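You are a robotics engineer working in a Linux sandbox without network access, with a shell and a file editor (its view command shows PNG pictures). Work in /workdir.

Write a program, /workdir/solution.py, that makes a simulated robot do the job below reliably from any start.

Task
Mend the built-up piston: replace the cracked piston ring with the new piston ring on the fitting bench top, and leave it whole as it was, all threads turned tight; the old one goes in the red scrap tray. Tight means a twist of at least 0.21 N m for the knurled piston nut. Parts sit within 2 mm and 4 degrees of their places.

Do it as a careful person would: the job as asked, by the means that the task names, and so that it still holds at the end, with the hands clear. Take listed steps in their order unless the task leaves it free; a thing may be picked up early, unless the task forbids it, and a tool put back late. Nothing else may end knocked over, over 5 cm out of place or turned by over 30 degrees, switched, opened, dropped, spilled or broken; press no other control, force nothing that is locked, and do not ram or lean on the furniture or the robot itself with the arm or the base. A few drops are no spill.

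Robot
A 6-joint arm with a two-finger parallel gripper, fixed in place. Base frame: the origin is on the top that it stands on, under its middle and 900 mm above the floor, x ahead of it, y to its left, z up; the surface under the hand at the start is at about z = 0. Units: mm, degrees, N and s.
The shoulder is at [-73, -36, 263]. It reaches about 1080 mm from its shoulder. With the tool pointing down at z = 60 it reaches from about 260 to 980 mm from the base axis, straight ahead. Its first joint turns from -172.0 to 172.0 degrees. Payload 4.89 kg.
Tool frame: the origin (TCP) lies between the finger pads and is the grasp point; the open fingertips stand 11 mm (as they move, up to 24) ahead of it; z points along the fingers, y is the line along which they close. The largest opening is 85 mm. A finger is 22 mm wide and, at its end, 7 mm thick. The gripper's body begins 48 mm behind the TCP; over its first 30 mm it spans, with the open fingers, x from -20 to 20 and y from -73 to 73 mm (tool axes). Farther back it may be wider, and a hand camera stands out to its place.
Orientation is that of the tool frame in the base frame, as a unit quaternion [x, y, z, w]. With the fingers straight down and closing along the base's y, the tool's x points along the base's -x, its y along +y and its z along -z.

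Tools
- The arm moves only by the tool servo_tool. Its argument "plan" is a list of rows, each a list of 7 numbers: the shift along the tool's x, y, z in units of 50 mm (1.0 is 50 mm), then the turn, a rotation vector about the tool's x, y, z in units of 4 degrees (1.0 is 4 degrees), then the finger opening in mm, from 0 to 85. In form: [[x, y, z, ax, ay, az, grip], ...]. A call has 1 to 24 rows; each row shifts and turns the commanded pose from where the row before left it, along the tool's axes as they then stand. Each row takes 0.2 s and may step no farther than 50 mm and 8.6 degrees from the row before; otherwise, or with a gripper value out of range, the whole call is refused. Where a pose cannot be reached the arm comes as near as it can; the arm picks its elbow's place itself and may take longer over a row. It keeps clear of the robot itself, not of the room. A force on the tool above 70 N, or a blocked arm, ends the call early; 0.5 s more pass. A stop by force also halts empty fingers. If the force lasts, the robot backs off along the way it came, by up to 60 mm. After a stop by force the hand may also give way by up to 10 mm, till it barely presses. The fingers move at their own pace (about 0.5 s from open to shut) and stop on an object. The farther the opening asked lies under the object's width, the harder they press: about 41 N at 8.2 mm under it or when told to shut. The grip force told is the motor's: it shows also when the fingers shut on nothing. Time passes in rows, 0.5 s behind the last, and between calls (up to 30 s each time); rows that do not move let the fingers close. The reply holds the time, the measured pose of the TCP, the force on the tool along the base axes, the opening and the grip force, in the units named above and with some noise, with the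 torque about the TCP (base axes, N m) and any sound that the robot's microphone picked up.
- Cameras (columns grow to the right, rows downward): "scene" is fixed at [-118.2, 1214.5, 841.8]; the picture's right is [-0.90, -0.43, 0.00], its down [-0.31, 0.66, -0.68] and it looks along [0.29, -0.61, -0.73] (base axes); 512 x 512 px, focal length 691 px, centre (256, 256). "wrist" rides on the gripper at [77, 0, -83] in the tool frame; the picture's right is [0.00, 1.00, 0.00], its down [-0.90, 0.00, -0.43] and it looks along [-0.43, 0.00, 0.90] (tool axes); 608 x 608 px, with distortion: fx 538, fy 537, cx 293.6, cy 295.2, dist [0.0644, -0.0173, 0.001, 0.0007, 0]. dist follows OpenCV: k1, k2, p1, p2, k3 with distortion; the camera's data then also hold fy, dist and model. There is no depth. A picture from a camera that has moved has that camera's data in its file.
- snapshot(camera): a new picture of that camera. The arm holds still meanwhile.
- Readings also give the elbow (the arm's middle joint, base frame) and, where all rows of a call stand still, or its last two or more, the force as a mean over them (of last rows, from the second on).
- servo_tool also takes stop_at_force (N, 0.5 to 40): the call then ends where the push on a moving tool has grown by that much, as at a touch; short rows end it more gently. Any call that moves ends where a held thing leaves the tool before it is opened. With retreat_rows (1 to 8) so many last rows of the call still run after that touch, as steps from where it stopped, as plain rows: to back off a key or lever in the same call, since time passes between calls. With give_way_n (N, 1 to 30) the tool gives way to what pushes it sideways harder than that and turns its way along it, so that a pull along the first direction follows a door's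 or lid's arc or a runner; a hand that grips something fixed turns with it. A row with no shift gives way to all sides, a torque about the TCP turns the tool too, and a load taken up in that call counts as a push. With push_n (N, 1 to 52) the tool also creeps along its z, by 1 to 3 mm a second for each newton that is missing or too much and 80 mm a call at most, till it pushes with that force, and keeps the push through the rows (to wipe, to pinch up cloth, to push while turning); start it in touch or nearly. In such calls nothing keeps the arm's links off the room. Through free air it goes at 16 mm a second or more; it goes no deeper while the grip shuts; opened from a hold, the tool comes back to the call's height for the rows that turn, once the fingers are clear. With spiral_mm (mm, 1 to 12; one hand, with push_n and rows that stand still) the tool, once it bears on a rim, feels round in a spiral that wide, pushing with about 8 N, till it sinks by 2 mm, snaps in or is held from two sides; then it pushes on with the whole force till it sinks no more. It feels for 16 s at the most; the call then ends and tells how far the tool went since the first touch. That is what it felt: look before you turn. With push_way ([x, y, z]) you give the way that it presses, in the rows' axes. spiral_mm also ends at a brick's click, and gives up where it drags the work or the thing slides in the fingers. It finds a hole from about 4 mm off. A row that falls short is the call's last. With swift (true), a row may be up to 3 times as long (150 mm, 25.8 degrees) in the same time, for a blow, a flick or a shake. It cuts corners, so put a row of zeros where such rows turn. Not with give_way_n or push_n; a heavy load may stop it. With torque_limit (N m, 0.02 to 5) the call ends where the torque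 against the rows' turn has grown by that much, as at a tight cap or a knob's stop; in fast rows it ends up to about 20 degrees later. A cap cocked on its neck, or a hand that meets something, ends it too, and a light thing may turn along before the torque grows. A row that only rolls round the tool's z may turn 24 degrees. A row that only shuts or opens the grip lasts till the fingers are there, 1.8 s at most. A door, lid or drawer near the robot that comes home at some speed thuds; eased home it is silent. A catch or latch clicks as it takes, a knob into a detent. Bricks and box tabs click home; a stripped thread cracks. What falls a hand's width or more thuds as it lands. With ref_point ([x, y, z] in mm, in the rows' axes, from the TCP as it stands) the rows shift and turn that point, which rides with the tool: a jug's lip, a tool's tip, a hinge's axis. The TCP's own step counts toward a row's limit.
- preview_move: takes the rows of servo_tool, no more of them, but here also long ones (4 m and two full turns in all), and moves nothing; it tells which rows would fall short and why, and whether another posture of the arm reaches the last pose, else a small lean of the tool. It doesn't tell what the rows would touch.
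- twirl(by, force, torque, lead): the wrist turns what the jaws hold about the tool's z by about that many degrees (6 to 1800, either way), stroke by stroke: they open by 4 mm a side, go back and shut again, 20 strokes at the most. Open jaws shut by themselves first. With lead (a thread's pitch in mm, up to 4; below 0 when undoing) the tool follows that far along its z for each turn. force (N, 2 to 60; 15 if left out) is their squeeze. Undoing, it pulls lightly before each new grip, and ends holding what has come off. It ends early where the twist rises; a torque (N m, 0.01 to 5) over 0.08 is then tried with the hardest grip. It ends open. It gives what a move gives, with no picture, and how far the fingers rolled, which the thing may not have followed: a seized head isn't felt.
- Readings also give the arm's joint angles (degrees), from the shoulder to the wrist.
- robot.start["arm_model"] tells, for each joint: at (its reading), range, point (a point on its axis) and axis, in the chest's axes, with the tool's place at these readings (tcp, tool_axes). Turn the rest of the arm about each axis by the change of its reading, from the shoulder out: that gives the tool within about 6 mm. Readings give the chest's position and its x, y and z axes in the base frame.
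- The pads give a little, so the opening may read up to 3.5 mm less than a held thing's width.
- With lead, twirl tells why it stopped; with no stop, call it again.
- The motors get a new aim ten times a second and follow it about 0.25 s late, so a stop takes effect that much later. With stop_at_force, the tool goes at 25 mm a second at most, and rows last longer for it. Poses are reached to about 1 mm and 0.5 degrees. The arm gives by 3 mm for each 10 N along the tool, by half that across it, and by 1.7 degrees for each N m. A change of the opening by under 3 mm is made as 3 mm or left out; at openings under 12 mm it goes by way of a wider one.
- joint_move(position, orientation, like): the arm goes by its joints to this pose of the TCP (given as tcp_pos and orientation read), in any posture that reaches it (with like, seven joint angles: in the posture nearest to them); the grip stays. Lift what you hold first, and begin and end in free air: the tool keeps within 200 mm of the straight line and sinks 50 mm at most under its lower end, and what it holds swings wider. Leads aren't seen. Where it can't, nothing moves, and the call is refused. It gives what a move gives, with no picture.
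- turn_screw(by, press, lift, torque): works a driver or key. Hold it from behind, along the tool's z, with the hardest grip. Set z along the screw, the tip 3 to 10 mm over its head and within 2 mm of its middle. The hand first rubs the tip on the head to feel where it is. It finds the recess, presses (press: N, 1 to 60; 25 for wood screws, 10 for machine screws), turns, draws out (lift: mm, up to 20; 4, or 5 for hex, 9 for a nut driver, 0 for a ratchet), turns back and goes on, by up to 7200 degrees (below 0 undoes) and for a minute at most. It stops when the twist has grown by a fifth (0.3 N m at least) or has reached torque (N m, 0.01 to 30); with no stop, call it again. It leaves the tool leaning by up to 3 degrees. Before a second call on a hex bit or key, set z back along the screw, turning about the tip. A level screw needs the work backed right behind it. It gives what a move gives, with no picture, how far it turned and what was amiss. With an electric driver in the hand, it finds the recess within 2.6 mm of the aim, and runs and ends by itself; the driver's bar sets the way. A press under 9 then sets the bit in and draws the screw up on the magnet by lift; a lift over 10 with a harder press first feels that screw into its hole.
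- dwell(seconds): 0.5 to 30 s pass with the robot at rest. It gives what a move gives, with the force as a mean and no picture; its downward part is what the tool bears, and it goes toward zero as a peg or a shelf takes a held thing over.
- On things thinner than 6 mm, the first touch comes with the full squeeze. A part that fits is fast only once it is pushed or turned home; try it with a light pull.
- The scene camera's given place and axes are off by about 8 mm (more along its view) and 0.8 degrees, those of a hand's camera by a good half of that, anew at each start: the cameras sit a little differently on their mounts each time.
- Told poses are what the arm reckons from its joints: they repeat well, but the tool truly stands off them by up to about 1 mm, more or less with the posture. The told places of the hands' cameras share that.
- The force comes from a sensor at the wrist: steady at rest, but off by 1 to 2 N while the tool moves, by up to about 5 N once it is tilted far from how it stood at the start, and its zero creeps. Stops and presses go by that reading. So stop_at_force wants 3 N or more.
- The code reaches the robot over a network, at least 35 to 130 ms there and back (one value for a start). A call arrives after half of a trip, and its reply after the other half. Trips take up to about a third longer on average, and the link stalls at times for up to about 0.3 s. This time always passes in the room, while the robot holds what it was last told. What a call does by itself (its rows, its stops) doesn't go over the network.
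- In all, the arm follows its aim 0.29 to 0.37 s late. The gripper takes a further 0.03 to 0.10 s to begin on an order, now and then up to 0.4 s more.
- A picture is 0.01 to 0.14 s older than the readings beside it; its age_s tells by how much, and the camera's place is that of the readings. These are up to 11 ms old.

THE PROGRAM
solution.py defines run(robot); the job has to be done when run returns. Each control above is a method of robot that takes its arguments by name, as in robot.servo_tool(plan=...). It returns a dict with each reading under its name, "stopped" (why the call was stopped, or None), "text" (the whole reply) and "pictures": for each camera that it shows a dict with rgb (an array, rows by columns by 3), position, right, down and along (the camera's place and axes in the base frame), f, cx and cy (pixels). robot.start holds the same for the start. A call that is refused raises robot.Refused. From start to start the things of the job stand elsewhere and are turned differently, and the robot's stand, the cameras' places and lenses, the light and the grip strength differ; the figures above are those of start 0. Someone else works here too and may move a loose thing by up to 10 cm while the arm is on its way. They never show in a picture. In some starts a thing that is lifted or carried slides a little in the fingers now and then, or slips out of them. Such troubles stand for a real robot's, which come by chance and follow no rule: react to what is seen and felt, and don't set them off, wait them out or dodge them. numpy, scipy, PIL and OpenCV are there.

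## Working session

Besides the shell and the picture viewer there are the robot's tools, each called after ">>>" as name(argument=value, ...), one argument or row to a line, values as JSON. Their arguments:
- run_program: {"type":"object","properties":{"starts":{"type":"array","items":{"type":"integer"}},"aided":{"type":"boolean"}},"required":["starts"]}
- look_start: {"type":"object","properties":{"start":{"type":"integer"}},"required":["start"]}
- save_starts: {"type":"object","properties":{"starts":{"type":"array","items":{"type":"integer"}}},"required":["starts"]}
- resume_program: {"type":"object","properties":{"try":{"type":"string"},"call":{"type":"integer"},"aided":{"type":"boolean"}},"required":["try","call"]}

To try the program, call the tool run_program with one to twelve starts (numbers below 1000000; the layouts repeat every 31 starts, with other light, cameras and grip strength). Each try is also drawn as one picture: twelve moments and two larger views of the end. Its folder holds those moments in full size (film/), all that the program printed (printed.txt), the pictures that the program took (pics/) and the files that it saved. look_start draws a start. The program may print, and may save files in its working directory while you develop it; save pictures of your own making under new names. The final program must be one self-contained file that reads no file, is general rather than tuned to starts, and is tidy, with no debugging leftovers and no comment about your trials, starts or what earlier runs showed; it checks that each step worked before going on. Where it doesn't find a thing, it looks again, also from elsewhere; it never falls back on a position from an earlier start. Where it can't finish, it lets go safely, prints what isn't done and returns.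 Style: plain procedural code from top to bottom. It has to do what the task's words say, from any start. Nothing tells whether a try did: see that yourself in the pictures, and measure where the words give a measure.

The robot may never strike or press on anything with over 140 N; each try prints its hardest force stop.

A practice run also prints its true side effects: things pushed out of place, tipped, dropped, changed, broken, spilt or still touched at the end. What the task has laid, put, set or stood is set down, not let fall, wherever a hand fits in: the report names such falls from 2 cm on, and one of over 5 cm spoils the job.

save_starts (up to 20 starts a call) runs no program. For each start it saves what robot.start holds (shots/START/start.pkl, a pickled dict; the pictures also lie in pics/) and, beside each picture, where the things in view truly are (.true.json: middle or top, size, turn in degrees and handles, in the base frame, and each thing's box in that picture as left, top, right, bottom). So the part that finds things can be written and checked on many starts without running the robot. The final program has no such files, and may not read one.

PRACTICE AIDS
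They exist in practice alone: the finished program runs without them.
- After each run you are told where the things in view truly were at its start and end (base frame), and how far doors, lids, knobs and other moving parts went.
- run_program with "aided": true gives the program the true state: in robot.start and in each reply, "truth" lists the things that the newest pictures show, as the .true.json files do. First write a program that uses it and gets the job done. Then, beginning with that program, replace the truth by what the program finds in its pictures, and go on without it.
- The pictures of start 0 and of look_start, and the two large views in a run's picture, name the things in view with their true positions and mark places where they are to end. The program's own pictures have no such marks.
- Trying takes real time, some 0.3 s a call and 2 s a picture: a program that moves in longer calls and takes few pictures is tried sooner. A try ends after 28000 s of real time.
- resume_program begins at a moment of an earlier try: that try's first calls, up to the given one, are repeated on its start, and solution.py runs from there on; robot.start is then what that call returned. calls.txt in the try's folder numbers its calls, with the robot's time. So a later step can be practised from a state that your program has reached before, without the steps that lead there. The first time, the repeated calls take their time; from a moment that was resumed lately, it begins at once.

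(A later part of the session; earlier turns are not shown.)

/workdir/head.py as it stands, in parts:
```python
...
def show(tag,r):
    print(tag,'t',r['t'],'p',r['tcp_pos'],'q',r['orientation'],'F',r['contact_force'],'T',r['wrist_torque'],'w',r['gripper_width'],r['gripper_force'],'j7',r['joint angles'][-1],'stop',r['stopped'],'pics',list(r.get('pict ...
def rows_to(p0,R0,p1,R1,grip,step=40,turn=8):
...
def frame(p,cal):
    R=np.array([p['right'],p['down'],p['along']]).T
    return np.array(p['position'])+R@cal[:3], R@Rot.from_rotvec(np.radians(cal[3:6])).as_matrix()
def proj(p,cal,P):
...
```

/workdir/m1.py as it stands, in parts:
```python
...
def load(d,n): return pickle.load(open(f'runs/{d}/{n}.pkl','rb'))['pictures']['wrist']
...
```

```bash
cd /workdir; cut -c1-250 runs/008_start0/printed.txt | paste - - | sed 's/contact_force/F/; s/wrist_torque/T/; s/gripper_width/w/; s/knurled piston nut//' | cut -c1-230
```

```text
t: 628.1  tcp_pos: [143.1, 670.1, 129.8]  F: [0.5, -0.3, -0.4]  T: [0.04, 0.08, 0.03]  w: 40.6 j7 70.3	t: 629.8  tcp_pos: [143.1, 670.1, 129.9]  contact_force: [1.2, 0.8, 0.1]  mean force: [0.7, -0.5, 0.35]  wrist_torque: [0.2, 0.
t: 630.7  tcp_pos: [143.2, 670.1, 129.9]  F: [0.8, -0.5, -0.9]  T: [0.15, 0.11, -0.32]  w: 26.9 j7 68.8	    >  [144.0, 670.0, 110.0] -106.0 0 [104.0, 117.0]
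t: 631.8  tcp_pos: [143.2, 670.1, 129.8]  F: [0.3, -0.5, -0.4]  T: [-0.06, 0.03, -0.42]  w: 26.9 j7 67.3	    >  [144.0, 670.0, 110.0] -106.0 0 [104.0, 117.0]
t: 632.8  tcp_pos: [143.3, 670.1, 129.8]  F: [0.2, -0.8, 0.0]  T: [0.02, 0.06, -0.6]  w: 27.2 j7 65.3	    >  [144.0, 670.0, 110.0] -106.0 0 [104.0, 117.0]
t: 633.9  tcp_pos: [143.4, 670.2, 129.8]  F: [0.6, 0.2, -0.2]  T: [-0.08, 0.04, -0.5]  w: 27.2 j7 63.3	    >  [144.0, 670.0, 110.0] -105.0 0 [104.0, 117.0]
t: 634.9  tcp_pos: [143.5, 670.2, 129.7]  F: [0.1, 0.0, 0.0]  T: [-0.03, -0.01, -0.47]  w: 27.5 j7 61.2	    >  [144.0, 670.0, 110.0] -105.0 0 [104.0, 117.0]
t: 636.5  tcp_pos: [143.0, 670.0, 129.7]  F: [-0.3, -0.3, -0.3]  T: [-0.05, -0.07, -0.28]  w: 28.2 j7 52.8	    >  [144.0, 670.0, 110.0] -105.0 0 [104.0, 117.0]
t: 638.2  tcp_pos: [143.1, 670.0, 129.6]  F: [0.2, -0.1, -0.5]  T: [0.14, 0.04, -0.14]  w: 27.5 j7 44.5	    >  [144.0, 670.0, 110.0] -105.0 0 [104.0, 117.0]
t: 639.8  tcp_pos: [143.2, 670.0, 129.6]  F: [-0.1, -0.7, -0.3]  T: [0.12, 0.02, 0.06]  w: 27.2 j7 36.4	    >  [144.0, 670.0, 110.0] -104.0 0 [104.0, 117.0]
t: 641.5  tcp_pos: [143.3, 670.0, 129.6]  F: [0.5, -0.3, -0.4]  T: [0.1, 0.13, -0.51]  w: 26.9 j7 29.3	    >  [144.0, 670.0, 110.0] -104.0 0 [104.0, 117.0]
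t: 643.1  tcp_pos: [143.3, 670.0, 129.6]  F: [-0.9, 0.1, 0.0]  T: [-0.02, -0.32, -0.18]  w: 26.9 j7 20.7	    >  [144.0, 670.0, 110.0] -96.0 0 [104.0, 117.0]
t: 644.4  tcp_pos: [143.3, 670.0, 129.5]  F: [0.3, -1.4, -0.1]  T: [0.14, 0.02, 0.29]  w: 26.2 j7 23.6	    >  [144.0, 670.0, 110.0] -97.0 0 [104.0, 117.0]
t: 645.6  tcp_pos: [143.3, 670.0, 129.5]  F: [0.3, -1.2, -0.1]  T: [0.04, 0.07, 0.42]  w: 26.9 j7 27.4	    >  [144.0, 670.0, 110.0] -99.0 0 [104.0, 117.0]
t: 647.0  tcp_pos: [143.2, 670.0, 129.5]  F: [0.7, -1.0, -0.7]  T: [0.11, 0.09, 0.59]  w: 26.9 j7 31.1	    >  [144.0, 670.0, 110.0] -101.0 0 [104.0, 117.0]
t: 648.2  tcp_pos: [143.1, 670.0, 129.5]  F: [-0.4, -0.6, -0.2]  T: [-0.06, -0.14, 0.59]  w: 27.2 j7 35.0	    >  [144.0, 670.0, 110.0] -103.0 0 [104.0, 117.0]
t: 649.6  tcp_pos: [143.1, 669.9, 129.4]  F: [0.4, -0.7, -0.7]  T: [0.11, 0.06, 0.49]  w: 27.5 j7 39.2	    >  [144.0, 670.0, 110.0] -103.0 0 [104.0, 117.0]
t: 650.8  tcp_pos: [143.0, 669.9, 129.4]  F: [0.0, 1.0, -0.4]  T: [0.03, -0.06, 0.44]  w: 28.2 j7 43.5	    >  [144.0, 670.0, 110.0] -103.0 0 [104.0, 117.0]
t: 652.1  tcp_pos: [143.0, 670.0, 129.3]  F: [0.5, -0.3, -0.3]  T: [0.05, 0.03, 0.35]  w: 28.2 j7 47.6	    >  [144.0, 670.0, 110.0] -103.0 0 [104.0, 117.0]
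t: 653.3  tcp_pos: [142.9, 670.0, 129.4]  F: [0.8, -0.4, 0.0]  T: [0.08, 0.14, 0.27]  w: 28.2 j7 51.5	    >  [144.0, 670.0, 110.0] -103.0 0 [104.0, 117.0]
t: 654.6  tcp_pos: [142.8, 670.0, 129.4]  F: [0.1, 0.2, -0.4]  T: [0.0, 0.02, 0.2]  w: 27.5 j7 55.9	    >  [144.0, 670.0, 110.0] -104.0 0 [104.0, 117.0]
t: 655.9  tcp_pos: [142.8, 670.0, 129.4]  F: [0.6, -0.6, -0.2]  T: [0.1, 0.09, 0.12]  w: 27.5 j7 59.9	    >  [144.0, 670.0, 110.0] -104.0 0 [104.0, 117.0]
t: 657.1  tcp_pos: [142.7, 670.1, 129.4]  F: [0.4, -0.1, -0.6]  T: [0.15, 0.03, 0.05]  w: 26.9 j7 64.2	    >  [144.0, 670.0, 110.0] -104.0 0 [104.0, 117.0]
t: 658.4  tcp_pos: [142.7, 670.1, 129.4]  F: [-0.1, -0.7, -0.4]  T: [0.23, -0.02, 0.32]  w: 26.9 j7 67.6	    >  [144.0, 670.0, 110.0] -104.0 0 [104.0, 117.0]
t: 659.6  tcp_pos: [142.5, 670.3, 129.5]  F: [0.8, 0.1, -0.3]  T: [-0.09, 0.14, 0.61]  w: 27.2 j7 71.1	    >  [144.0, 670.0, 110.0] -104.0 0 [104.0, 117.0]
t: 660.9  tcp_pos: [142.4, 670.4, 129.5]  F: [-1.8, -1.8, -0.6]  T: [0.07, 0.09, 0.5]  w: 27.5 j7 75.5	    >  [144.0, 670.0, 110.0] -104.0 0 [104.0, 117.0]
t: 662.1  tcp_pos: [142.7, 670.4, 129.5]  F: [0.5, -0.3, -0.6]  T: [-0.12, 0.09, 0.41]  w: 27.5 j7 79.4	    >  [144.0, 670.0, 110.0] -104.0 0 [104.0, 117.0]
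t: 663.5  tcp_pos: [142.5, 670.5, 129.5]  F: [0.0, 1.0, 0.1]  T: [-0.01, 0.01, 0.36]  w: 28.2 j7 83.7	    >  [144.0, 670.0, 110.0] -104.0 0 [104.0, 117.0]
t: 664.8  tcp_pos: [142.6, 670.5, 129.5]  F: [0.3, -1.1, 0.6]  T: [-0.05, 0.12, 0.27]  w: 28.2 j7 87.5	    >  [144.0, 670.0, 110.0] -105.0 0 [104.0, 117.0]
t: 666.9  tcp_pos: [142.5, 670.6, 129.5]  F: [0.3, -1.4, -0.2]  T: [-0.03, 0.17, 0.1]  w: 27.5 j7 92.1	    >  [144.0, 670.0, 110.0] -105.0 0 [104.0, 117.0]
t: 668.1  tcp_pos: [142.9, 670.5, 129.6]  F: [-0.5, -0.2, -0.3]  T: [0.08, -0.04, 0.13]  w: 27.5 j7 96.0	    >  [144.0, 670.0, 110.0] -105.0 0 [104.0, 117.0]
t: 669.3  tcp_pos: [142.9, 670.5, 129.8]  F: [0.0, -0.6, 0.0]  T: [0.05, 0.01, 0.01]  w: 27.2 j7 100.1	    >  [144.0, 670.0, 110.0] -105.0 0 [104.0, 117.0]
t: 670.6  tcp_pos: [142.9, 670.6, 129.9]  F: [0.2, 0.3, -0.3]  T: [-0.05, 0.03, 0.29]  w: 26.9 j7 103.6	    >  [144.0, 670.0, 110.0] -105.0 0 [104.0, 117.0]
t: 671.8  tcp_pos: [142.8, 670.7, 130.0]  F: [0.3, -0.3, 0.3]  T: [0.15, -0.08, 0.58]  w: 26.9 j7 107.2	    >  [144.0, 670.0, 110.0] -105.0 0 [104.0, 117.0]
t: 673.1  tcp_pos: [143.0, 670.4, 129.9]  F: [1.0, -0.5, -0.2]  T: [-0.05, 0.08, 0.52]  w: 27.2 j7 111.1	    >  [144.0, 670.0, 110.0] -105.0 0 [104.0, 117.0]
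t: 674.3  tcp_pos: [142.9, 670.6, 129.9]  F: [0.3, 0.2, -0.5]  T: [-0.05, 0.1, 0.45]  w: 27.5 j7 115.2	    >  [144.0, 670.0, 110.0] -105.0 0 [104.0, 117.0]
```

```bash
cd /workdir; mkdir -p src; cat > src/a_vision.py <<'E'
"""Replace the cracked ring of a built-up piston and build the piston up again.

Lengths are in mm, angles in degrees, and places in the robot's base frame.
The place of a part is the middle of its underside.
"""
import cv2
import numpy as np
from scipy.optimize import least_squares
from scipy.spatial.transform import Rotation

UP = np.array([0.0, 0.0, 1.0])

# Edges are circles (radius, height); "face" is a circle on the part's top face.
STEEL_RING = dict(width=60.5, height=7, edges=[(30.2, 7), (26.3, 7)], face=(28.2, 7), colour="grey")
PARTS = {
    "nut": dict(width=27.5, height=13, edges=[(13.5, 13), (5.9, 13)], face=(9.7, 13), colour="brass"),
    "follower": dict(width=60, height=10, edges=[(29.7, 8), (14.9, 10), (5.65, 10)], face=(22, 8), colour="grey"),
    "spacer": dict(width=59, height=10, edges=[(29.4, 10), (26.5, 10)], face=(28, 10), colour="bronze"),
    "sound ring": STEEL_RING,
    "new ring": STEEL_RING,
    "cracked ring": dict(STEEL_RING, colour="brown"),
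}
WHOLE_PISTON = dict(edges=[(29.7, 102), (13.5, 117)], face=(22, 102), colour="grey")
HUB_TOP, STUD_TOP, THREAD_START, NUT_SEAT, PITCH = 94.0, 119.0, 113.2, 104.0, 1.5
TRAY_HALF, TRAY_RIM, TRAY_FLOOR = np.array([65.0, 55.0]), 26.0, 4.0

state = {}


# ---------------------------------------------------------------- pictures

def unit(vector):
    return vector / np.maximum(np.linalg.norm(vector, axis=-1, keepdims=True), 1e-9)


def at(xy, z):
    return np.array([xy[0], xy[1], z], float)


def heading(angle):
    return np.stack([np.cos(np.radians(angle)), np.sin(np.radians(angle))], -1)


def soft(value, edge, width):
    return 0.5 + 0.5 * np.tanh((value - edge) / width)


def make_view(picture, on_hand):
    """A picture with its camera's data, and colour channels in which edges are sought."""
    rgb = np.asarray(picture["rgb"], np.float32)
    mix = np.array([[0.33, 0.34, 0.33], [1.0, -1.0, 0.0], [0.0, 1.0, -1.0]], np.float32)
    return dict(picture, rgb=rgb, on_hand=on_hand, channels=cv2.GaussianBlur(rgb @ mix.T, (0, 0), 0.8),
                clear=np.ones(rgb.shape[:2], np.float32))


def camera_of(view):
    """Place and axes of a view's camera, with the error of the hand camera's mount taken out."""
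    place = np.array(view["position"], float)
    axes = np.array([view["right"], view["down"], view["along"]], float).T
    if not view["on_hand"]:
        return place, axes
    mount = state["mount"]
    return place + axes @ mount[:3], axes @ Rotation.from_rotvec(mount[3:], degrees=True).as_matrix()


def project(view, points):
    place, axes = camera_of(view)
    local = (points - place) @ axes
    depth = np.maximum(local[..., 2], 1.0)
    x, y = np.clip(local[..., 0] / depth, -1.5, 1.5), np.clip(local[..., 1] / depth, -1.5, 1.5)
    k1, k2, p1, p2, k3 = view.get("dist", [0] * 5)
    rr = x * x + y * y
    radial = 1 + rr * (k1 + rr * (k2 + rr * k3))
    u = x * radial + 2 * p1 * x * y + p2 * (rr + 2 * x * x)
    v = y * radial + p1 * (rr + 2 * y * y) + 2 * p2 * x * y
    return np.stack([view["f"] * u + view["cx"], view.get("fy", view["f"]) * v + view["cy"]], -1)


def sample(image, pixels):
    """The image's values at any array of pixel places; zero outside it."""
    flat = pixels.reshape(-1, 2).astype(np.float32)
    padded = np.concatenate([flat, np.zeros((-len(flat) % 1024, 2), np.float32)]).reshape(-1, 1024, 2)
    values = cv2.remap(image, padded, None, cv2.INTER_LINEAR)
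    return values.reshape(-1, *image.shape[2:])[:len(flat)].reshape(pixels.shape[:-1] + image.shape[2:])


def level_grid(centre, z, reach, step):
    offsets = np.arange(-round(reach / step), round(reach / step) + 1) * step
    x, y = np.meshgrid(centre[0] + offsets, centre[1] + offsets)
    return np.stack([x, y, np.full_like(x, z)], -1)


def circle(place, normal, radius, height, count):
    """Points round a part's axis, and the outward direction at each; place and normal may be arrays."""
    place, normal = np.asarray(place, float)[..., None, :], np.asarray(normal, float)[..., None, :]
    second = unit(np.cross(normal, [1.0, 0.0, 0.01]))
    turn = heading(np.arange(count) * 360.0 / count)
    outward = turn[:, :1] * np.cross(second, normal) + turn[:, 1:] * second
    return place + height * normal + radius * outward, outward


def blank_out(view, points, margin):
    """Mark the outline of these points as hiding what lies behind."""
    hull = cv2.convexHull(project(view, points).reshape(-1, 2).round().astype(np.int32))
    cv2.fillConvexPoly(view["clear"], hull, 0)
    cv2.polylines(view["clear"], [hull], True, 0, 2 * margin + 1)


def colour_match(rgb, colour):
    """How well colours fit a name, from 0 to 1."""
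    total = rgb.sum(-1) + 15
    redness, yellowness = (rgb[..., 0] - rgb[..., 1]) / total, (rgb[..., 1] - rgb[..., 2]) / total
    if colour == "grey":
        return soft(-np.hypot(redness - 0.01, yellowness - 0.005), -0.06, 0.02)
    if colour == "blue":
        return soft(-(redness + yellowness), 0.04, 0.04)
    if colour == "red":
        return soft(redness - 1.5 * np.maximum(yellowness, 0), 0.07, 0.03) * soft(total, 60, 20)
    if colour == "bronze":
        return soft(redness, 0.085, 0.03) * soft(yellowness, 0.06, 0.03)
    if colour == "brown":
        return soft(redness, 0.04, 0.03) * soft(-total, -330, 60)
    return np.maximum(soft(yellowness, 0.1, 0.04), soft(total, 680, 30))


# ---------------------------------------------------------------- finding things

def piston_guesses(view):
    """Places on the bench where a view from the side shows the piston on its blue stand, best first."""
    place, _ = camera_of(view)
    grid = level_grid((0, 0), 0, 950, 3.0)
    pixels = project(view, grid + 82 * UP)
    bronze = sample(colour_match(view["rgb"], "bronze"), pixels)
    feet = grid[(bronze > 0.3) & (np.linalg.norm(grid, axis=-1) > 300)]
    if not len(feet):
        return []
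    bearing = np.degrees(np.arctan2(place[1] - feet[:, 1], place[0] - feet[:, 0]))[:, None]
    score = np.ones(len(feet))
    for colour, radius, z, spread in (("bronze", 29.5, 82, 55), ("grey", 30, 99, 55), ("grey", 23, 102, 110),
                                      ("brass", 12, 112, 50), ("blue", 22, 22, 40), ("blue", 36, 8, 70)):
        flat = feet[:, None, :2] + radius * heading(bearing + np.linspace(-spread, spread, 7))
        points = np.concatenate([flat, np.full(flat.shape[:2] + (1,), z)], -1)
        score *= 0.03 + sample(colour_match(view["rgb"], colour), project(view, points)).mean(1)
    guesses = []
    while len(guesses) < 3 and score.max() > 0.01:
        best = feet[score.argmax(), :2]
        guesses.append(best)
        score[np.linalg.norm(feet[:, :2] - best, axis=1) < 100] = 0
    return guesses


def edge_evidence(view, shape, places, normals, count=40, half_step=1.0):
    """For each pose, the share of the shape's outline along which the picture shows an edge."""
    shown, seen = 0, 0
    for radius, height in shape["edges"]:
        points, outward = circle(places, normals, radius, height, count)
        pixels = project(view, points)
        across = half_step * unit(project(view, points + 0.5 * outward) - pixels)
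        change = sample(view["channels"], pixels + across) - sample(view["channels"], pixels - across)
        strength = (change ** 2).sum(-1)
        clear = sample(view["clear"], pixels) > 0.99
        shown = shown + np.sqrt(radius) * (clear * strength / (strength + 14.0 ** 2)).mean(-1)
        seen = seen + np.sqrt(radius) * clear.mean(-1)
    return shown / np.maximum(seen, 0.75 * sum(np.sqrt(radius) for radius, _ in shape["edges"]))


def edge_points(view, shape, place, normal, reach):
    """The strongest edge within `reach` pixels of each point of the shape's outline."""
    steps = np.arange(-reach, reach + 0.01, 0.2)
    found = []
    for radius, height in shape["edges"]:
        points, outward = circle(place, normal, radius, height, 72)
        pixels = project(view, points)
        along = unit(project(view, points + 0.5 * np.cross(normal, outward)) - pixels)
        across = np.stack([along[:, 1], -along[:, 0]], -1)
        line = pixels[:, None] + steps[:, None] * across[:, None]
        change = sample(view["channels"], line + 0.7 * across[:, None]) - sample(view["channels"], line - 0.7 * across[:, None])
        strength = np.linalg.norm(change, axis=-1)
        peak = (strength * np.exp(-0.25 * (steps / reach) ** 2)).argmax(1)
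        weights = np.maximum(strength - 0.8 * strength[np.arange(72), peak, None], 0) * (abs(steps - steps[peak, None]) < 1.1)
        shift = (weights * steps).sum(1) / (weights.sum(1) + 1e-9)
        usable = (abs(steps[peak]) < reach - 0.1) & (sample(view["clear"], line).min(1) > 0.99)
        trust = usable * np.minimum(strength.max(1) / 15.0, 1.0)
        found.append((pixels + shift[:, None] * across, across * trust[:, None]))
    return found


def edge_misfit(view, shape, place, normal, found):
    return np.concatenate([((project(view, circle(place, normal, radius, height, 72)[0]) - pixels) * across).sum(1)
                           for (radius, height), (pixels, across) in zip(shape["edges"], found)])


def fit_pose(views, shape, place, normal, leeway, reaches=(3.0, 2.0, 1.6)):
    """Fit the shape's outline to the views; leeway is how far x, y, z and the lean may be expected to be off."""
    scale = np.array([*leeway[:3], np.radians(leeway[3]), np.radians(leeway[3])])
    sideways = circle(np.zeros(3), normal, 1, 0, 4)[1][:2]

    def pose(change):
        return place + change[:3] * scale[:3], unit(normal + (change[3:] * scale[3:]) @ sideways)

    change = np.zeros(5)
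    for reach in reaches:
        found = [edge_points(view, shape, *pose(change), reach) for view in views]
        change = least_squares(lambda c: np.concatenate([robust(edge_misfit(view, shape, *pose(c), edges))
                                                         for view, edges in zip(views, found)] + [c]), change).x
    return pose(change)


def robust(misfit):
    return np.sign(misfit) * 0.6 * np.sqrt(np.log1p((misfit / 0.6) ** 2))


def face_match(view, shape, place, normal):
    pixels = project(view, circle(place, normal, *shape["face"], 36)[0])
    clear = sample(view["clear"], pixels) > 0.99
    return colour_match(sample(view["rgb"], pixels), shape["colour"])[clear].mean() if clear.sum() > 12 else 0.0


def find_level(view, shape, centre, z, reach):
    """Things of this shape that lie level at height z near the centre, as (evidence, place), best first."""
    eye, _ = camera_of(view)
    top = shape["edges"][0][1]
    step = max(np.linalg.norm(at(centre, z + top) - eye) / view["f"], 0.45)
    grid = level_grid(centre, z + top, reach + 34, step)
    votes = np.zeros(grid.shape[:2], np.float32)
    for radius, height in shape["edges"]:
        pixels = project(view, grid + (height - top) * UP)
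        image, clear = sample(view["channels"], pixels), cv2.erode(sample(view["clear"], pixels), np.ones((5, 5))) > 0.99
        dx, dy = cv2.Sobel(image, -1, 1, 0) / 4, cv2.Sobel(image, -1, 0, 1) / 4
        xx, xy, yy = (dx * dx).sum(-1) * clear, (dx * dy).sum(-1) * clear, (dy * dy).sum(-1) * clear
        for c, s in heading(np.arange(20) * 9.0).astype(np.float32):
            radial = np.maximum(c * c * xx + 2 * c * s * xy + s * s * yy, 0)
            vote = np.sqrt(radius) * radial / (radial + 14.0 ** 2 + 3 * np.maximum(xx + yy - radial, 0))
            shift = round(s * radius / step), round(c * radius / step)
            votes += np.roll(vote, shift, (0, 1)) + np.roll(vote, (-shift[0], -shift[1]), (0, 1))
    votes[np.linalg.norm(grid[..., :2] - centre[:2], axis=-1) > reach] = 0
    things = []
    for _ in range(7):
        if votes.max() <= 0:
            break
        peak = grid.reshape(-1, 3)[votes.argmax()]
        votes[np.linalg.norm(grid - peak, axis=-1) < 9] = 0
        place, _ = fit_pose([view], shape, at(peak, z), UP, (3, 3, 0.01, 0.01), (2.0, 1.6))
        things.append((float(edge_evidence(view, shape, place, UP)), face_match(view, shape, place, UP), place))
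    return things
E
cat > t1.py <<'E'
import pickle,json,time
exec(open('src/a_vision.py').read())
state['mount']=np.zeros(6)
np.set_printoptions(precision=2,suppress=True,linewidth=200)
for s in range(20):
    d=pickle.load(open(f'shots/{s}/start.pkl','rb'))
    T=json.load(open(f'shots/{s}/pics/000_scene.true.json'))['things']
    nut=np.array([t for t in T if 'nut' in t['name']][0]['centre'][:2])
    t=time.time();g=piston_guesses(make_view(d['pictures']['scene'],False))
    print(s,[ (x-nut).round() for x in g],round(time.time()-t,2))
    v=make_view(d['pictures']['wrist'],True)
    ring=np.array([t for t in T if t['name']=='piston ring' and t['centre'][2]<9][0]['centre'])
    for nm,sh,c in(('ring',STEEL_RING,ring),('pist',WHOLE_PISTON,at(nut,102))):
        u=project(v,c)
        if u.min()>30 and u.max()<580:
            t=time.time();r=find_level(v,sh,c[:2],0,130)
            print('    ',nm,u.round(),[(round(e,2),round(float(f),2),int(np.hypot(*(p-c)[:2]))) for e,f,p in r[:5]],round(time.time()-t,2))
E
python3 t1.py
```

```text
0 [array([-12., -22.])] 0.12
1 [array([-28.,  -9.])] 0.1
     ring [31. 33.] [(0.38, 0.99, 12), (0.24, 0.75, 8), (0.26, 0.67, 5), (0.15, 0.64, 117), (0.16, 0.82, 15)] 0.41
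     pist [307.  74.] [(0.75, 0.95, 12), (0.29, 0.36, 26), (0.27, 0.31, 3), (0.24, 0.52, 36), (0.24, 0.58, 12)] 0.65
2 [array([11., 15.])] 0.1
     ring [ 36. 208.] [(0.94, 1.0, 4), (0.6, 0.63, 5), (0.54, 0.63, 11), (0.43, 0.59, 13), (0.51, 0.59, 3)] 0.56
3 [array([1., 0.])] 0.19
     ring [178. 286.] [(0.95, 0.99, 5), (0.7, 0.46, 3), (0.56, 0.35, 7), (0.54, 0.39, 7), (0.45, 0.52, 106)] 0.49
     pist [284. 312.] [(0.91, 0.84, 3), (0.59, 0.81, 6), (0.44, 0.29, 65), (0.41, 0.3, 79), (0.38, 0.67, 77)] 0.53
4 [array([ 9., -6.])] 0.14
     ring [510. 277.] [(0.88, 0.92, 4), (0.69, 0.2, 6), (0.57, 0.19, 11), (0.54, 0.22, 3), (0.42, 0.21, 12)] 0.48
5 [array([-22.,   6.])] 0.1
     ring [425. 548.] [(0.83, 0.99, 5), (0.74, 0.46, 14), (0.67, 0.38, 14), (0.65, 0.47, 12), (0.58, 0.45, 7)] 0.42
6 [array([-31., -24.])] 0.23
7 [array([-22.,   6.])] 0.19
     ring [305. 559.] [(0.79, 0.88, 4), (0.7, 0.18, 16), (0.59, 0.21, 11), (0.6, 0.19, 13), (0.57, 0.12, 21)] 0.44
     pist [515. 573.] [(0.67, 0.71, 4), (0.43, 0.37, 21), (0.35, 0.44, 41), (0.34, 0.35, 33), (0.32, 0.42, 121)] 0.4
8 [array([-13.,  14.])] 0.08
     ring [263. 330.] [(0.88, 0.98, 4), (0.68, 0.37, 3), (0.58, 0.23, 10), (0.49, 0.31, 10), (0.55, 0.3, 5)] 0.42
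     pist [424. 351.] [(0.91, 0.77, 4), (0.53, 0.62, 8), (0.41, 0.26, 98), (0.38, 0.26, 111), (0.37, 0.19, 101)] 0.53
9 [array([  3., -15.])] 0.1
     ring [382. 209.] [(0.92, 0.98, 5), (0.6, 0.35, 3), (0.62, 0.38, 9), (0.47, 0.34, 13), (0.49, 0.35, 5)] 0.47
     pist [439. 103.] [(0.84, 0.99, 5), (0.36, 0.33, 74), (0.41, 0.29, 90), (0.33, 0.31, 79), (0.36, 0.39, 83)] 0.56
10 [array([-22., -33.])] 0.1
     ring [574. 559.] [(0.21, 0.18, 82), (0.18, 0.14, 121), (0.2, 0.18, 76), (0.18, 0.2, 90), (0.2, 0.17, 95)] 0.46
11 [array([8., 6.]), array([-442., -651.])] 0.11
     ring [415. 213.] [(0.95, 0.98, 6), (0.62, 0.3, 14), (0.52, 0.25, 14), (0.51, 0.24, 9), (0.4, 0.26, 10)] 0.59
12 [array([ -4., -10.])] 0.11
     ring [504. 333.] [(0.88, 1.0, 7), (0.61, 0.61, 14), (0.54, 0.55, 15), (0.48, 0.63, 8), (0.41, 0.6, 12)] 0.49
     pist [471. 509.] [(0.65, 0.8, 6), (0.39, 0.72, 19), (0.36, 0.51, 27), (0.27, 0.21, 91), (0.27, 0.25, 101)] 0.57
13 [array([12., -3.])] 0.1
     ring [111. 338.] [(0.89, 0.98, 3), (0.64, 0.27, 9), (0.55, 0.28, 5), (0.5, 0.24, 12), (0.39, 0.28, 5)] 0.57
     pist [257. 566.] [(0.85, 0.82, 1), (0.54, 0.7, 9), (0.46, 0.32, 25), (0.42, 0.37, 99), (0.34, 0.02, 123)] 0.42
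14 [array([ 13., -11.])] 0.12
     ring [350. 194.] [(0.93, 0.98, 5), (0.56, 0.22, 14), (0.61, 0.23, 11), (0.43, 0.2, 13), (0.46, 0.2, 5)] 0.57
15 [array([-2., 18.])] 0.14
16 [array([-4., -9.])] 0.09
     ring [243. 282.] [(0.94, 1.0, 5), (0.63, 0.74, 10), (0.6, 0.63, 12), (0.45, 0.65, 6), (0.41, 0.63, 12)] 0.45
17 [array([  0., -28.])] 0.15
18 [array([ 23., -42.])] 0.09
     ring [518. 476.] [(0.38, 0.58, 75), (0.45, 0.32, 117), (0.33, 0.15, 114), (0.34, 0.43, 71), (0.22, 0.92, 31)] 0.46
19 [array([-11.,  10.])] 0.08
     ring [529. 322.] [(0.79, 0.99, 10), (0.67, 0.43, 3), (0.57, 0.37, 7), (0.52, 0.36, 10), (0.44, 0.44, 16)] 0.47
```

```bash
cd /workdir; python3 - <<'E'
s=open('src/a_vision.py').read()
a=s.index('def edge_evidence'); b=s.index('def edge_points')
s=s[:a]+'''def visible(view, points, pixels):
    """Whether points are in the picture, and hidden neither by the hand nor by the piston."""
    clear = sample(view["clear"], pixels) > 0.99
    eye, _ = camera_of(view)
    for radius, top in view.get("columns", []):
        start = points[..., :2] - state["axis"]
        run = (eye[:2] - points[..., :2]) * (np.maximum(top - points[..., 2:], 0) / (eye[2] - points[..., 2:]))
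        share = np.clip(-(start * run).sum(-1) / ((run * run).sum(-1) + 1e-9), 0, 1)
        clear &= (np.linalg.norm(start + share[..., None] * run, axis=-1) > radius) | (points[..., 2] > top)
    return clear


def edge_evidence(view, shape, places, normals, width=1.0, least_seen=0.75):
    """For each pose, the share of the shape's outline along which the picture shows an edge."""
    shown, seen = 0, 0
    for radius, height in shape["edges"]:
        points, outward = circle(places, normals, radius, height, 36)
        pixels = project(view, points)
        across = width * unit(project(view, points + 0.5 * outward) - pixels)
        along = across[..., ::-1] * [1, -1]
        rise, drift = (((sample(view["channels"], pixels + way) - sample(view["channels"], pixels - way)) ** 2).sum(-1)
                       for way in (across, along))
        clear = visible(view, points, pixels)
        shown = shown + np.sqrt(radius) * (clear * rise / (rise + 14.0 ** 2 * width + 3 * drift)).mean(-1)
        seen = seen + np.sqrt(radius) * clear.mean(-1)
    return shown / np.maximum(seen, least_seen * sum(np.sqrt(radius) for radius, _ in shape["edges"]))


'''+s[b:]
s=s.replace('''(sample(view["clear"], line).min(1) > 0.99)''','''visible(view, points, pixels)''')
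a=s.index('def face_match'); b=s.index('def find_level')
s=s[:a]+'''def face_match(view, shape, places, normals):
    """For each pose, how well the top face has the shape's colour."""
    points, _ = circle(places, normals, *shape["face"], 24)
    pixels = project(view, points)
    clear = visible(view, points, pixels)
    return (clear * colour_match(sample(view["rgb"], pixels), shape["colour"])).sum(-1) / np.maximum(clear.sum(-1), 8)


def likeness(views, shape, places, normals, width=1.0, least_seen=0.75):
    return np.mean([edge_evidence(view, shape, places, normals, width, least_seen)
                    * (0.5 + 0.5 * face_match(view, shape, places, normals)) for view in views], 0)


def search_pose(views, shape, place, normal, spans, floor=-np.inf, least_seen=0.75):
    """The likeliest pose near a guess, as (likeness, place, normal).

    The rows of spans are the shifts, and the leans, by which the guess may be off.
    """
    random = np.random.default_rng(0)
    spans = np.array(spans, float)
    tries = random.uniform(-1, 1, (2500, len(spans))) * random.uniform(0.2, 1.2, (2500, 1))
    for width, scatter in ((2.5, 0.15), (2.0, 0.08), (1.5, 0.04), (1.0, 0.02), (1.0, 0.0)):
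        places, normals = place + tries @ spans[:, :3], unit(normal + tries @ spans[:, 3:])
        places[:, 2] = np.maximum(places[:, 2], floor + shape["edges"][0][0] * np.hypot(normals[:, 0], normals[:, 1]))
        order = np.argsort(-likeness(views, shape, places, normals, width, least_seen))
        best = tries[order[:40]]
        tries = np.concatenate([best, np.repeat(best, 20, 0) + random.normal(0, scatter, (800, len(spans)))])
    place, normal = fit_pose(views, shape, places[order[0]], normals[order[0]], (2, 2, 2, 4), (2.0, 1.6))
    return float(likeness(views, shape, place, normal, 1.0, least_seen)), place, normal


'''+s[b:]
s=s.replace('''        things.append((float(edge_evidence(view, shape, place, UP)), face_match(view, shape, place, UP), place))
    return things''','''        things.append((float(likeness([view], shape, place, UP)), place))
    return sorted(things, key=lambda thing: -thing[0])''')
s+='''

def find_tray(view, centre, reach):
    """The red tray near the centre, as (middle, direction of its long side), or None."""
    step = 2.0
    grid = level_grid(centre, 0.75 * TRAY_RIM, reach + 100, step)
    pixels = project(view, grid)
    clear = sample(view["clear"], pixels) > 0.99
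    red = (clear * (2 * sample(colour_match(view["rgb"], "red"), pixels) - 1)).astype(np.float32)
    offsets = level_grid((0, 0), 0, 100, step)[..., :2]
    best = (0.0, None, None)
    for angle in np.arange(0, 180, 3.0):
        beyond = (np.abs(offsets @ heading(np.array([angle, angle + 90])).T) - TRAY_HALF).max(-1)
        pattern = np.where(beyond < 0, 1.0, -1.0 * (beyond < 14)).astype(np.float32)
        fit = cv2.matchTemplate(red, pattern / np.abs(pattern).sum(), cv2.TM_CCORR)
        row, column = np.unravel_index(fit.argmax(), fit.shape)
        if fit.max() > best[0]:
            best = (fit.max(), grid[row + len(offsets) // 2, column + len(offsets) // 2, :2], angle)
    return best


def bench_cover(view, grid):
    """Which points of a grid on the bench the view shows, and which of them show bare wood."""
    pixels = project(view, grid)
    rgb = sample(cv2.GaussianBlur(view["rgb"], (0, 0), 1.5), pixels)
    seen = visible(view, grid, pixels)
    total = rgb.sum(-1) + 15
    yellowness = (rgb[..., 1] - rgb[..., 2]) / total
    likely = seen & (yellowness > 0.02)
    if not likely.any():
        return seen, likely
    wood = ((yellowness > 0.4 * np.median(yellowness[likely])) & (total > 0.45 * np.median(total[likely]))
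            & (rgb[..., 0] - rgb[..., 1] < 0.13 * total))
    size = round(18 / np.linalg.norm(grid[0, 1] - grid[0, 0])) | 1
    other = cv2.morphologyEx((~wood | ~seen).astype(np.uint8), cv2.MORPH_OPEN, cv2.getStructuringElement(cv2.MORPH_ELLIPSE, (size, size)))
    return seen, seen & (other == 0)
'''
open('src/a_vision.py','w').write(s)
E
cat > t2.py <<'E'
import pickle,json,time
exec(open('src/a_vision.py').read())
state['mount']=np.zeros(6)
np.set_printoptions(precision=2,suppress=True,linewidth=200)
ims=[]
for s in range(20):
    d=pickle.load(open(f'shots/{s}/start.pkl','rb'))
    T=json.load(open(f'shots/{s}/pics/000_scene.true.json'))['things']
    nut=np.array([t for t in T if 'nut' in t['name']][0]['centre'][:2])
    tr=[t for t in T if t['name']=='scrap tray']
    t=time.time();f=find_tray(make_view(d['pictures']['scene'],False),nut,360)
    print(s,round(f[0],2),f[1],f[2],tr and (tr[0]['top'],tr[0]['yaw']),round(time.time()-t,2))
    v=make_view(d['pictures']['wrist'],True)
    if s in(3,13,16,1): print('   wrist',find_tray(v,tr[0]['top'],100))
    g=level_grid(d['tcp_pos'],0,400,3.); seen,w=bench_cover(v,g)
    im=sample(v['rgb'],project(v,g)); im[seen&~w]=im[seen&~w]*.5+[0,127,0]; ims.append(im[...,::-1].astype(np.uint8))
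    ring=np.array([t for t in T if t['name']=='piston ring' and t['centre'][2]<9][0]['centre'])
    for nm,sh,c in(('ring',STEEL_RING,ring),('pist',WHOLE_PISTON,at(nut,102))):
        u=project(v,c)
        if u.min()>30 and u.max()<580:
            t=time.time();r=find_level(v,sh,c[:2],0,130)
            print('    ',nm,u.round(),[(round(e,2),int(np.hypot(*(p-c)[:2]))) for e,p in r[:7]],round(time.time()-t,2))
cv2.imwrite('v/a.png',np.vstack([np.hstack(ims[i:i+5]) for i in range(0,20,5)]))
state['mount']=np.load('cal0.npy')
for d,n,part,tcp in[('004_start0','s0','follower',(144.4,669.7,179.9-21.3)),('004_start0','s1','sound ring',(143.9,669.9,180.1-20.7)),('004_start0','s2','spacer',(143.8,669.4,179.4-21.1)),('004_start0','f','nut',(143.3,670.4,190.9-28.8)),('005_start0','y0','new ring',(35.8,707.3,139.9)),('005_start0','zz0','new ring',(144.5,670.2,96.8))]:
    v=make_view(pickle.load(open(f'runs/{d}/{n}.pkl','rb'))['pictures']['wrist'],True); x=at(-heading(68),0); t=time.time()
    e,p,nn=search_pose([v],PARTS[part],np.array(tcp),UP,[[*(6*x),0,0,0],[0,0,6,0,0,0],[0,0,0,*(.4*x)],[*(1.5*np.cross(UP,x)),0,0,0]])
    print(n,round(e,2),p-tcp,np.degrees(nn[:2]),round(time.time()-t,2))
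E
python3 t2.py
```

```text
0 0.78 [196. 896.] 114.0 ([204.0, 914.0, 4.0], 115.0) 0.15
1 0.84 [136. 782.] 105.0 ([154.0, 784.0, 4.0], 106.0) 0.14
   wrist (np.float32(0.6889946), array([160., 766.]), np.float64(105.0))
     ring [31. 33.] [(0.33, 12), (0.2, 4), (0.18, 8), (0.15, 19), (0.13, 15), (0.11, 117), (0.08, 120)] 0.37
     pist [307.  74.] [(0.7, 12), (0.15, 10), (0.14, 3), (0.14, 36), (0.14, 26), (0.14, 12), (0.13, 12)] 0.68
2 0.86 [ 884. -202.] 144.0 ([865.0, -214.0, 4.0], -37.0) 0.13
     ring [ 36. 208.] [(0.86, 4), (0.43, 5), (0.37, 11), (0.3, 3), (0.26, 13), (0.25, 8), (0.22, 12)] 0.46
3 0.87 [ 798. -250.] 9.0 ([802.0, -249.0, 4.0], 8.0) 0.14
   wrist (np.float32(0.769654), array([ 814., -253.]), np.float64(9.0))
     ring [178. 286.] [(0.9, 5), (0.46, 3), (0.31, 7), (0.31, 7), (0.28, 106), (0.25, 86), (0.25, 11)] 0.58
     pist [284. 312.] [(0.8, 3), (0.43, 6), (0.24, 79), (0.23, 77), (0.22, 65), (0.19, 50), (0.19, 76)] 0.6
4 0.71 [212. 783.] 84.0 ([227.0, 767.0, 4.0], 82.0) 0.18
     ring [510. 277.] [(0.76, 4), (0.35, 6), (0.29, 11), (0.28, 3), (0.21, 14), (0.2, 12), (0.2, 105)] 0.56
5 0.81 [  4. 744.] 69.0 ([16.0, 733.0, 4.0], 69.0) 0.13
     ring [425. 548.] [(0.66, 5), (0.42, 14), (0.36, 12), (0.33, 14), (0.32, 18), (0.31, 7), (0.24, 12)] 0.41
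6 0.81 [684. 487.] 69.0 [] 0.13
7 0.83 [146. 746.] 93.0 ([157.0, 736.0, 4.0], 96.0) 0.13
     ring [305. 559.] [(0.61, 4), (0.33, 16), (0.28, 11), (0.27, 13), (0.23, 21), (0.21, 9), (0.2, 7)] 0.46
     pist [515. 573.] [(0.42, 4), (0.21, 21), (0.19, 41), (0.17, 121), (0.17, 49), (0.17, 33), (0.15, 20)] 0.42
8 0.85 [ 24. 864.] 63.0 ([31.0, 849.0, 4.0], 62.0) 0.17
     ring [263. 330.] [(0.83, 4), (0.4, 3), (0.29, 10), (0.27, 5), (0.27, 10), (0.21, 126), (0.2, 14)] 0.46
     pist [424. 351.] [(0.74, 4), (0.32, 8), (0.21, 98), (0.2, 111), (0.2, 101), (0.17, 111), (0.15, 115)] 0.54
9 0.88 [114. 778.] 84.0 ([100.0, 793.0, 4.0], 83.0) 0.13
     ring [382. 209.] [(0.88, 5), (0.37, 9), (0.36, 3), (0.27, 5), (0.25, 13), (0.23, 10), (0.23, 82)] 0.44
     pist [439. 103.] [(0.79, 5), (0.22, 74), (0.21, 83), (0.2, 79), (0.2, 90), (0.18, 70), (0.14, 88)] 0.6
10 0.89 [-12. 860.] 96.0 ([-2.0, 890.0, 4.0], 97.0) 0.13
     ring [574. 559.] [(0.1, 82), (0.1, 76), (0.09, 90), (0.09, 79), (0.09, 95), (0.08, 110), (0.08, 121)] 0.67
11 0.87 [770. 465.] 54.0 ([759.0, 454.0, 4.0], 52.0) 0.22
     ring [415. 213.] [(0.91, 6), (0.38, 14), (0.28, 14), (0.26, 9), (0.2, 10), (0.18, 2), (0.14, 6)] 0.79
12 0.9 [146. 854.] 96.0 ([148.0, 858.0, 4.0], 96.0) 0.18
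     ring [504. 333.] [(0.79, 7), (0.44, 14), (0.35, 15), (0.31, 8), (0.26, 21), (0.24, 12), (0.21, 1)] 0.57
     pist [471. 509.] [(0.49, 6), (0.26, 19), (0.21, 27), (0.16, 33), (0.14, 101), (0.13, 91), (0.13, 84)] 0.64
13 0.88 [106. 712.] 84.0 ([101.0, 709.0, 4.0], 84.0) 0.14
   wrist (np.float32(0.7751818), array([ 93., 711.]), np.float64(84.0))
     ring [111. 338.] [(0.79, 3), (0.36, 9), (0.29, 5), (0.23, 12), (0.21, 16), (0.19, 5), (0.14, 111)] 0.8
     pist [257. 566.] [(0.6, 1), (0.37, 9), (0.23, 25), (0.21, 99), (0.2, 34), (0.16, 94), (0.14, 123)] 0.67
14 0.86 [829. 457.] 57.0 ([817.0, 462.0, 4.0], 55.0) 0.21
     ring [350. 194.] [(0.9, 5), (0.35, 11), (0.29, 14), (0.23, 5), (0.2, 13), (0.16, 3), (0.13, 9)] 0.76
15 0.83 [703. 315.] 66.0 ([701.0, 305.0, 4.0], 66.0) 0.19
16 0.73 [758. 572.] 51.0 ([753.0, 548.0, 4.0], 47.0) 0.13
   wrist (np.float32(0.7198965), array([731., 536.]), np.float64(48.0))
     ring [243. 282.] [(0.91, 5), (0.47, 10), (0.42, 12), (0.29, 6), (0.28, 12), (0.21, 3), (0.2, 8)] 0.45
17 0.8 [787. 567.] 21.0 [] 0.13
18 0.82 [742. -54.] 9.0 [] 0.12
     ring [518. 476.] [(0.23, 75), (0.22, 117), (0.18, 31), (0.17, 71), (0.15, 114), (0.14, 113), (0.12, 114)] 0.45
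19 0.77 [637. 629.] 48.0 [] 0.12
     ring [529. 322.] [(0.7, 10), (0.41, 3), (0.31, 7), (0.3, 10), (0.25, 16), (0.21, 14), (0.18, 18)] 0.47
s0 0.7 [ 0.68 -0.73  1.1 ] [ 0.4  -0.36] 0.19
s1 0.71 [1.26 0.28 0.62] [0.02 0.34] 0.15
s2 0.61 [ 0.95 -0.22  0.64] [ 0.26 -0.02] 0.13
f 0.73 [1.62 0.53 0.31] [-0.58 -1.13] 0.12
y0 0.7 [ 1.17 -0.09  0.51] [-0.3  -0.35] 0.17
zz0 0.62 [ 1.02 -0.43  0.44] [ 0.   -0.34] 0.2
```

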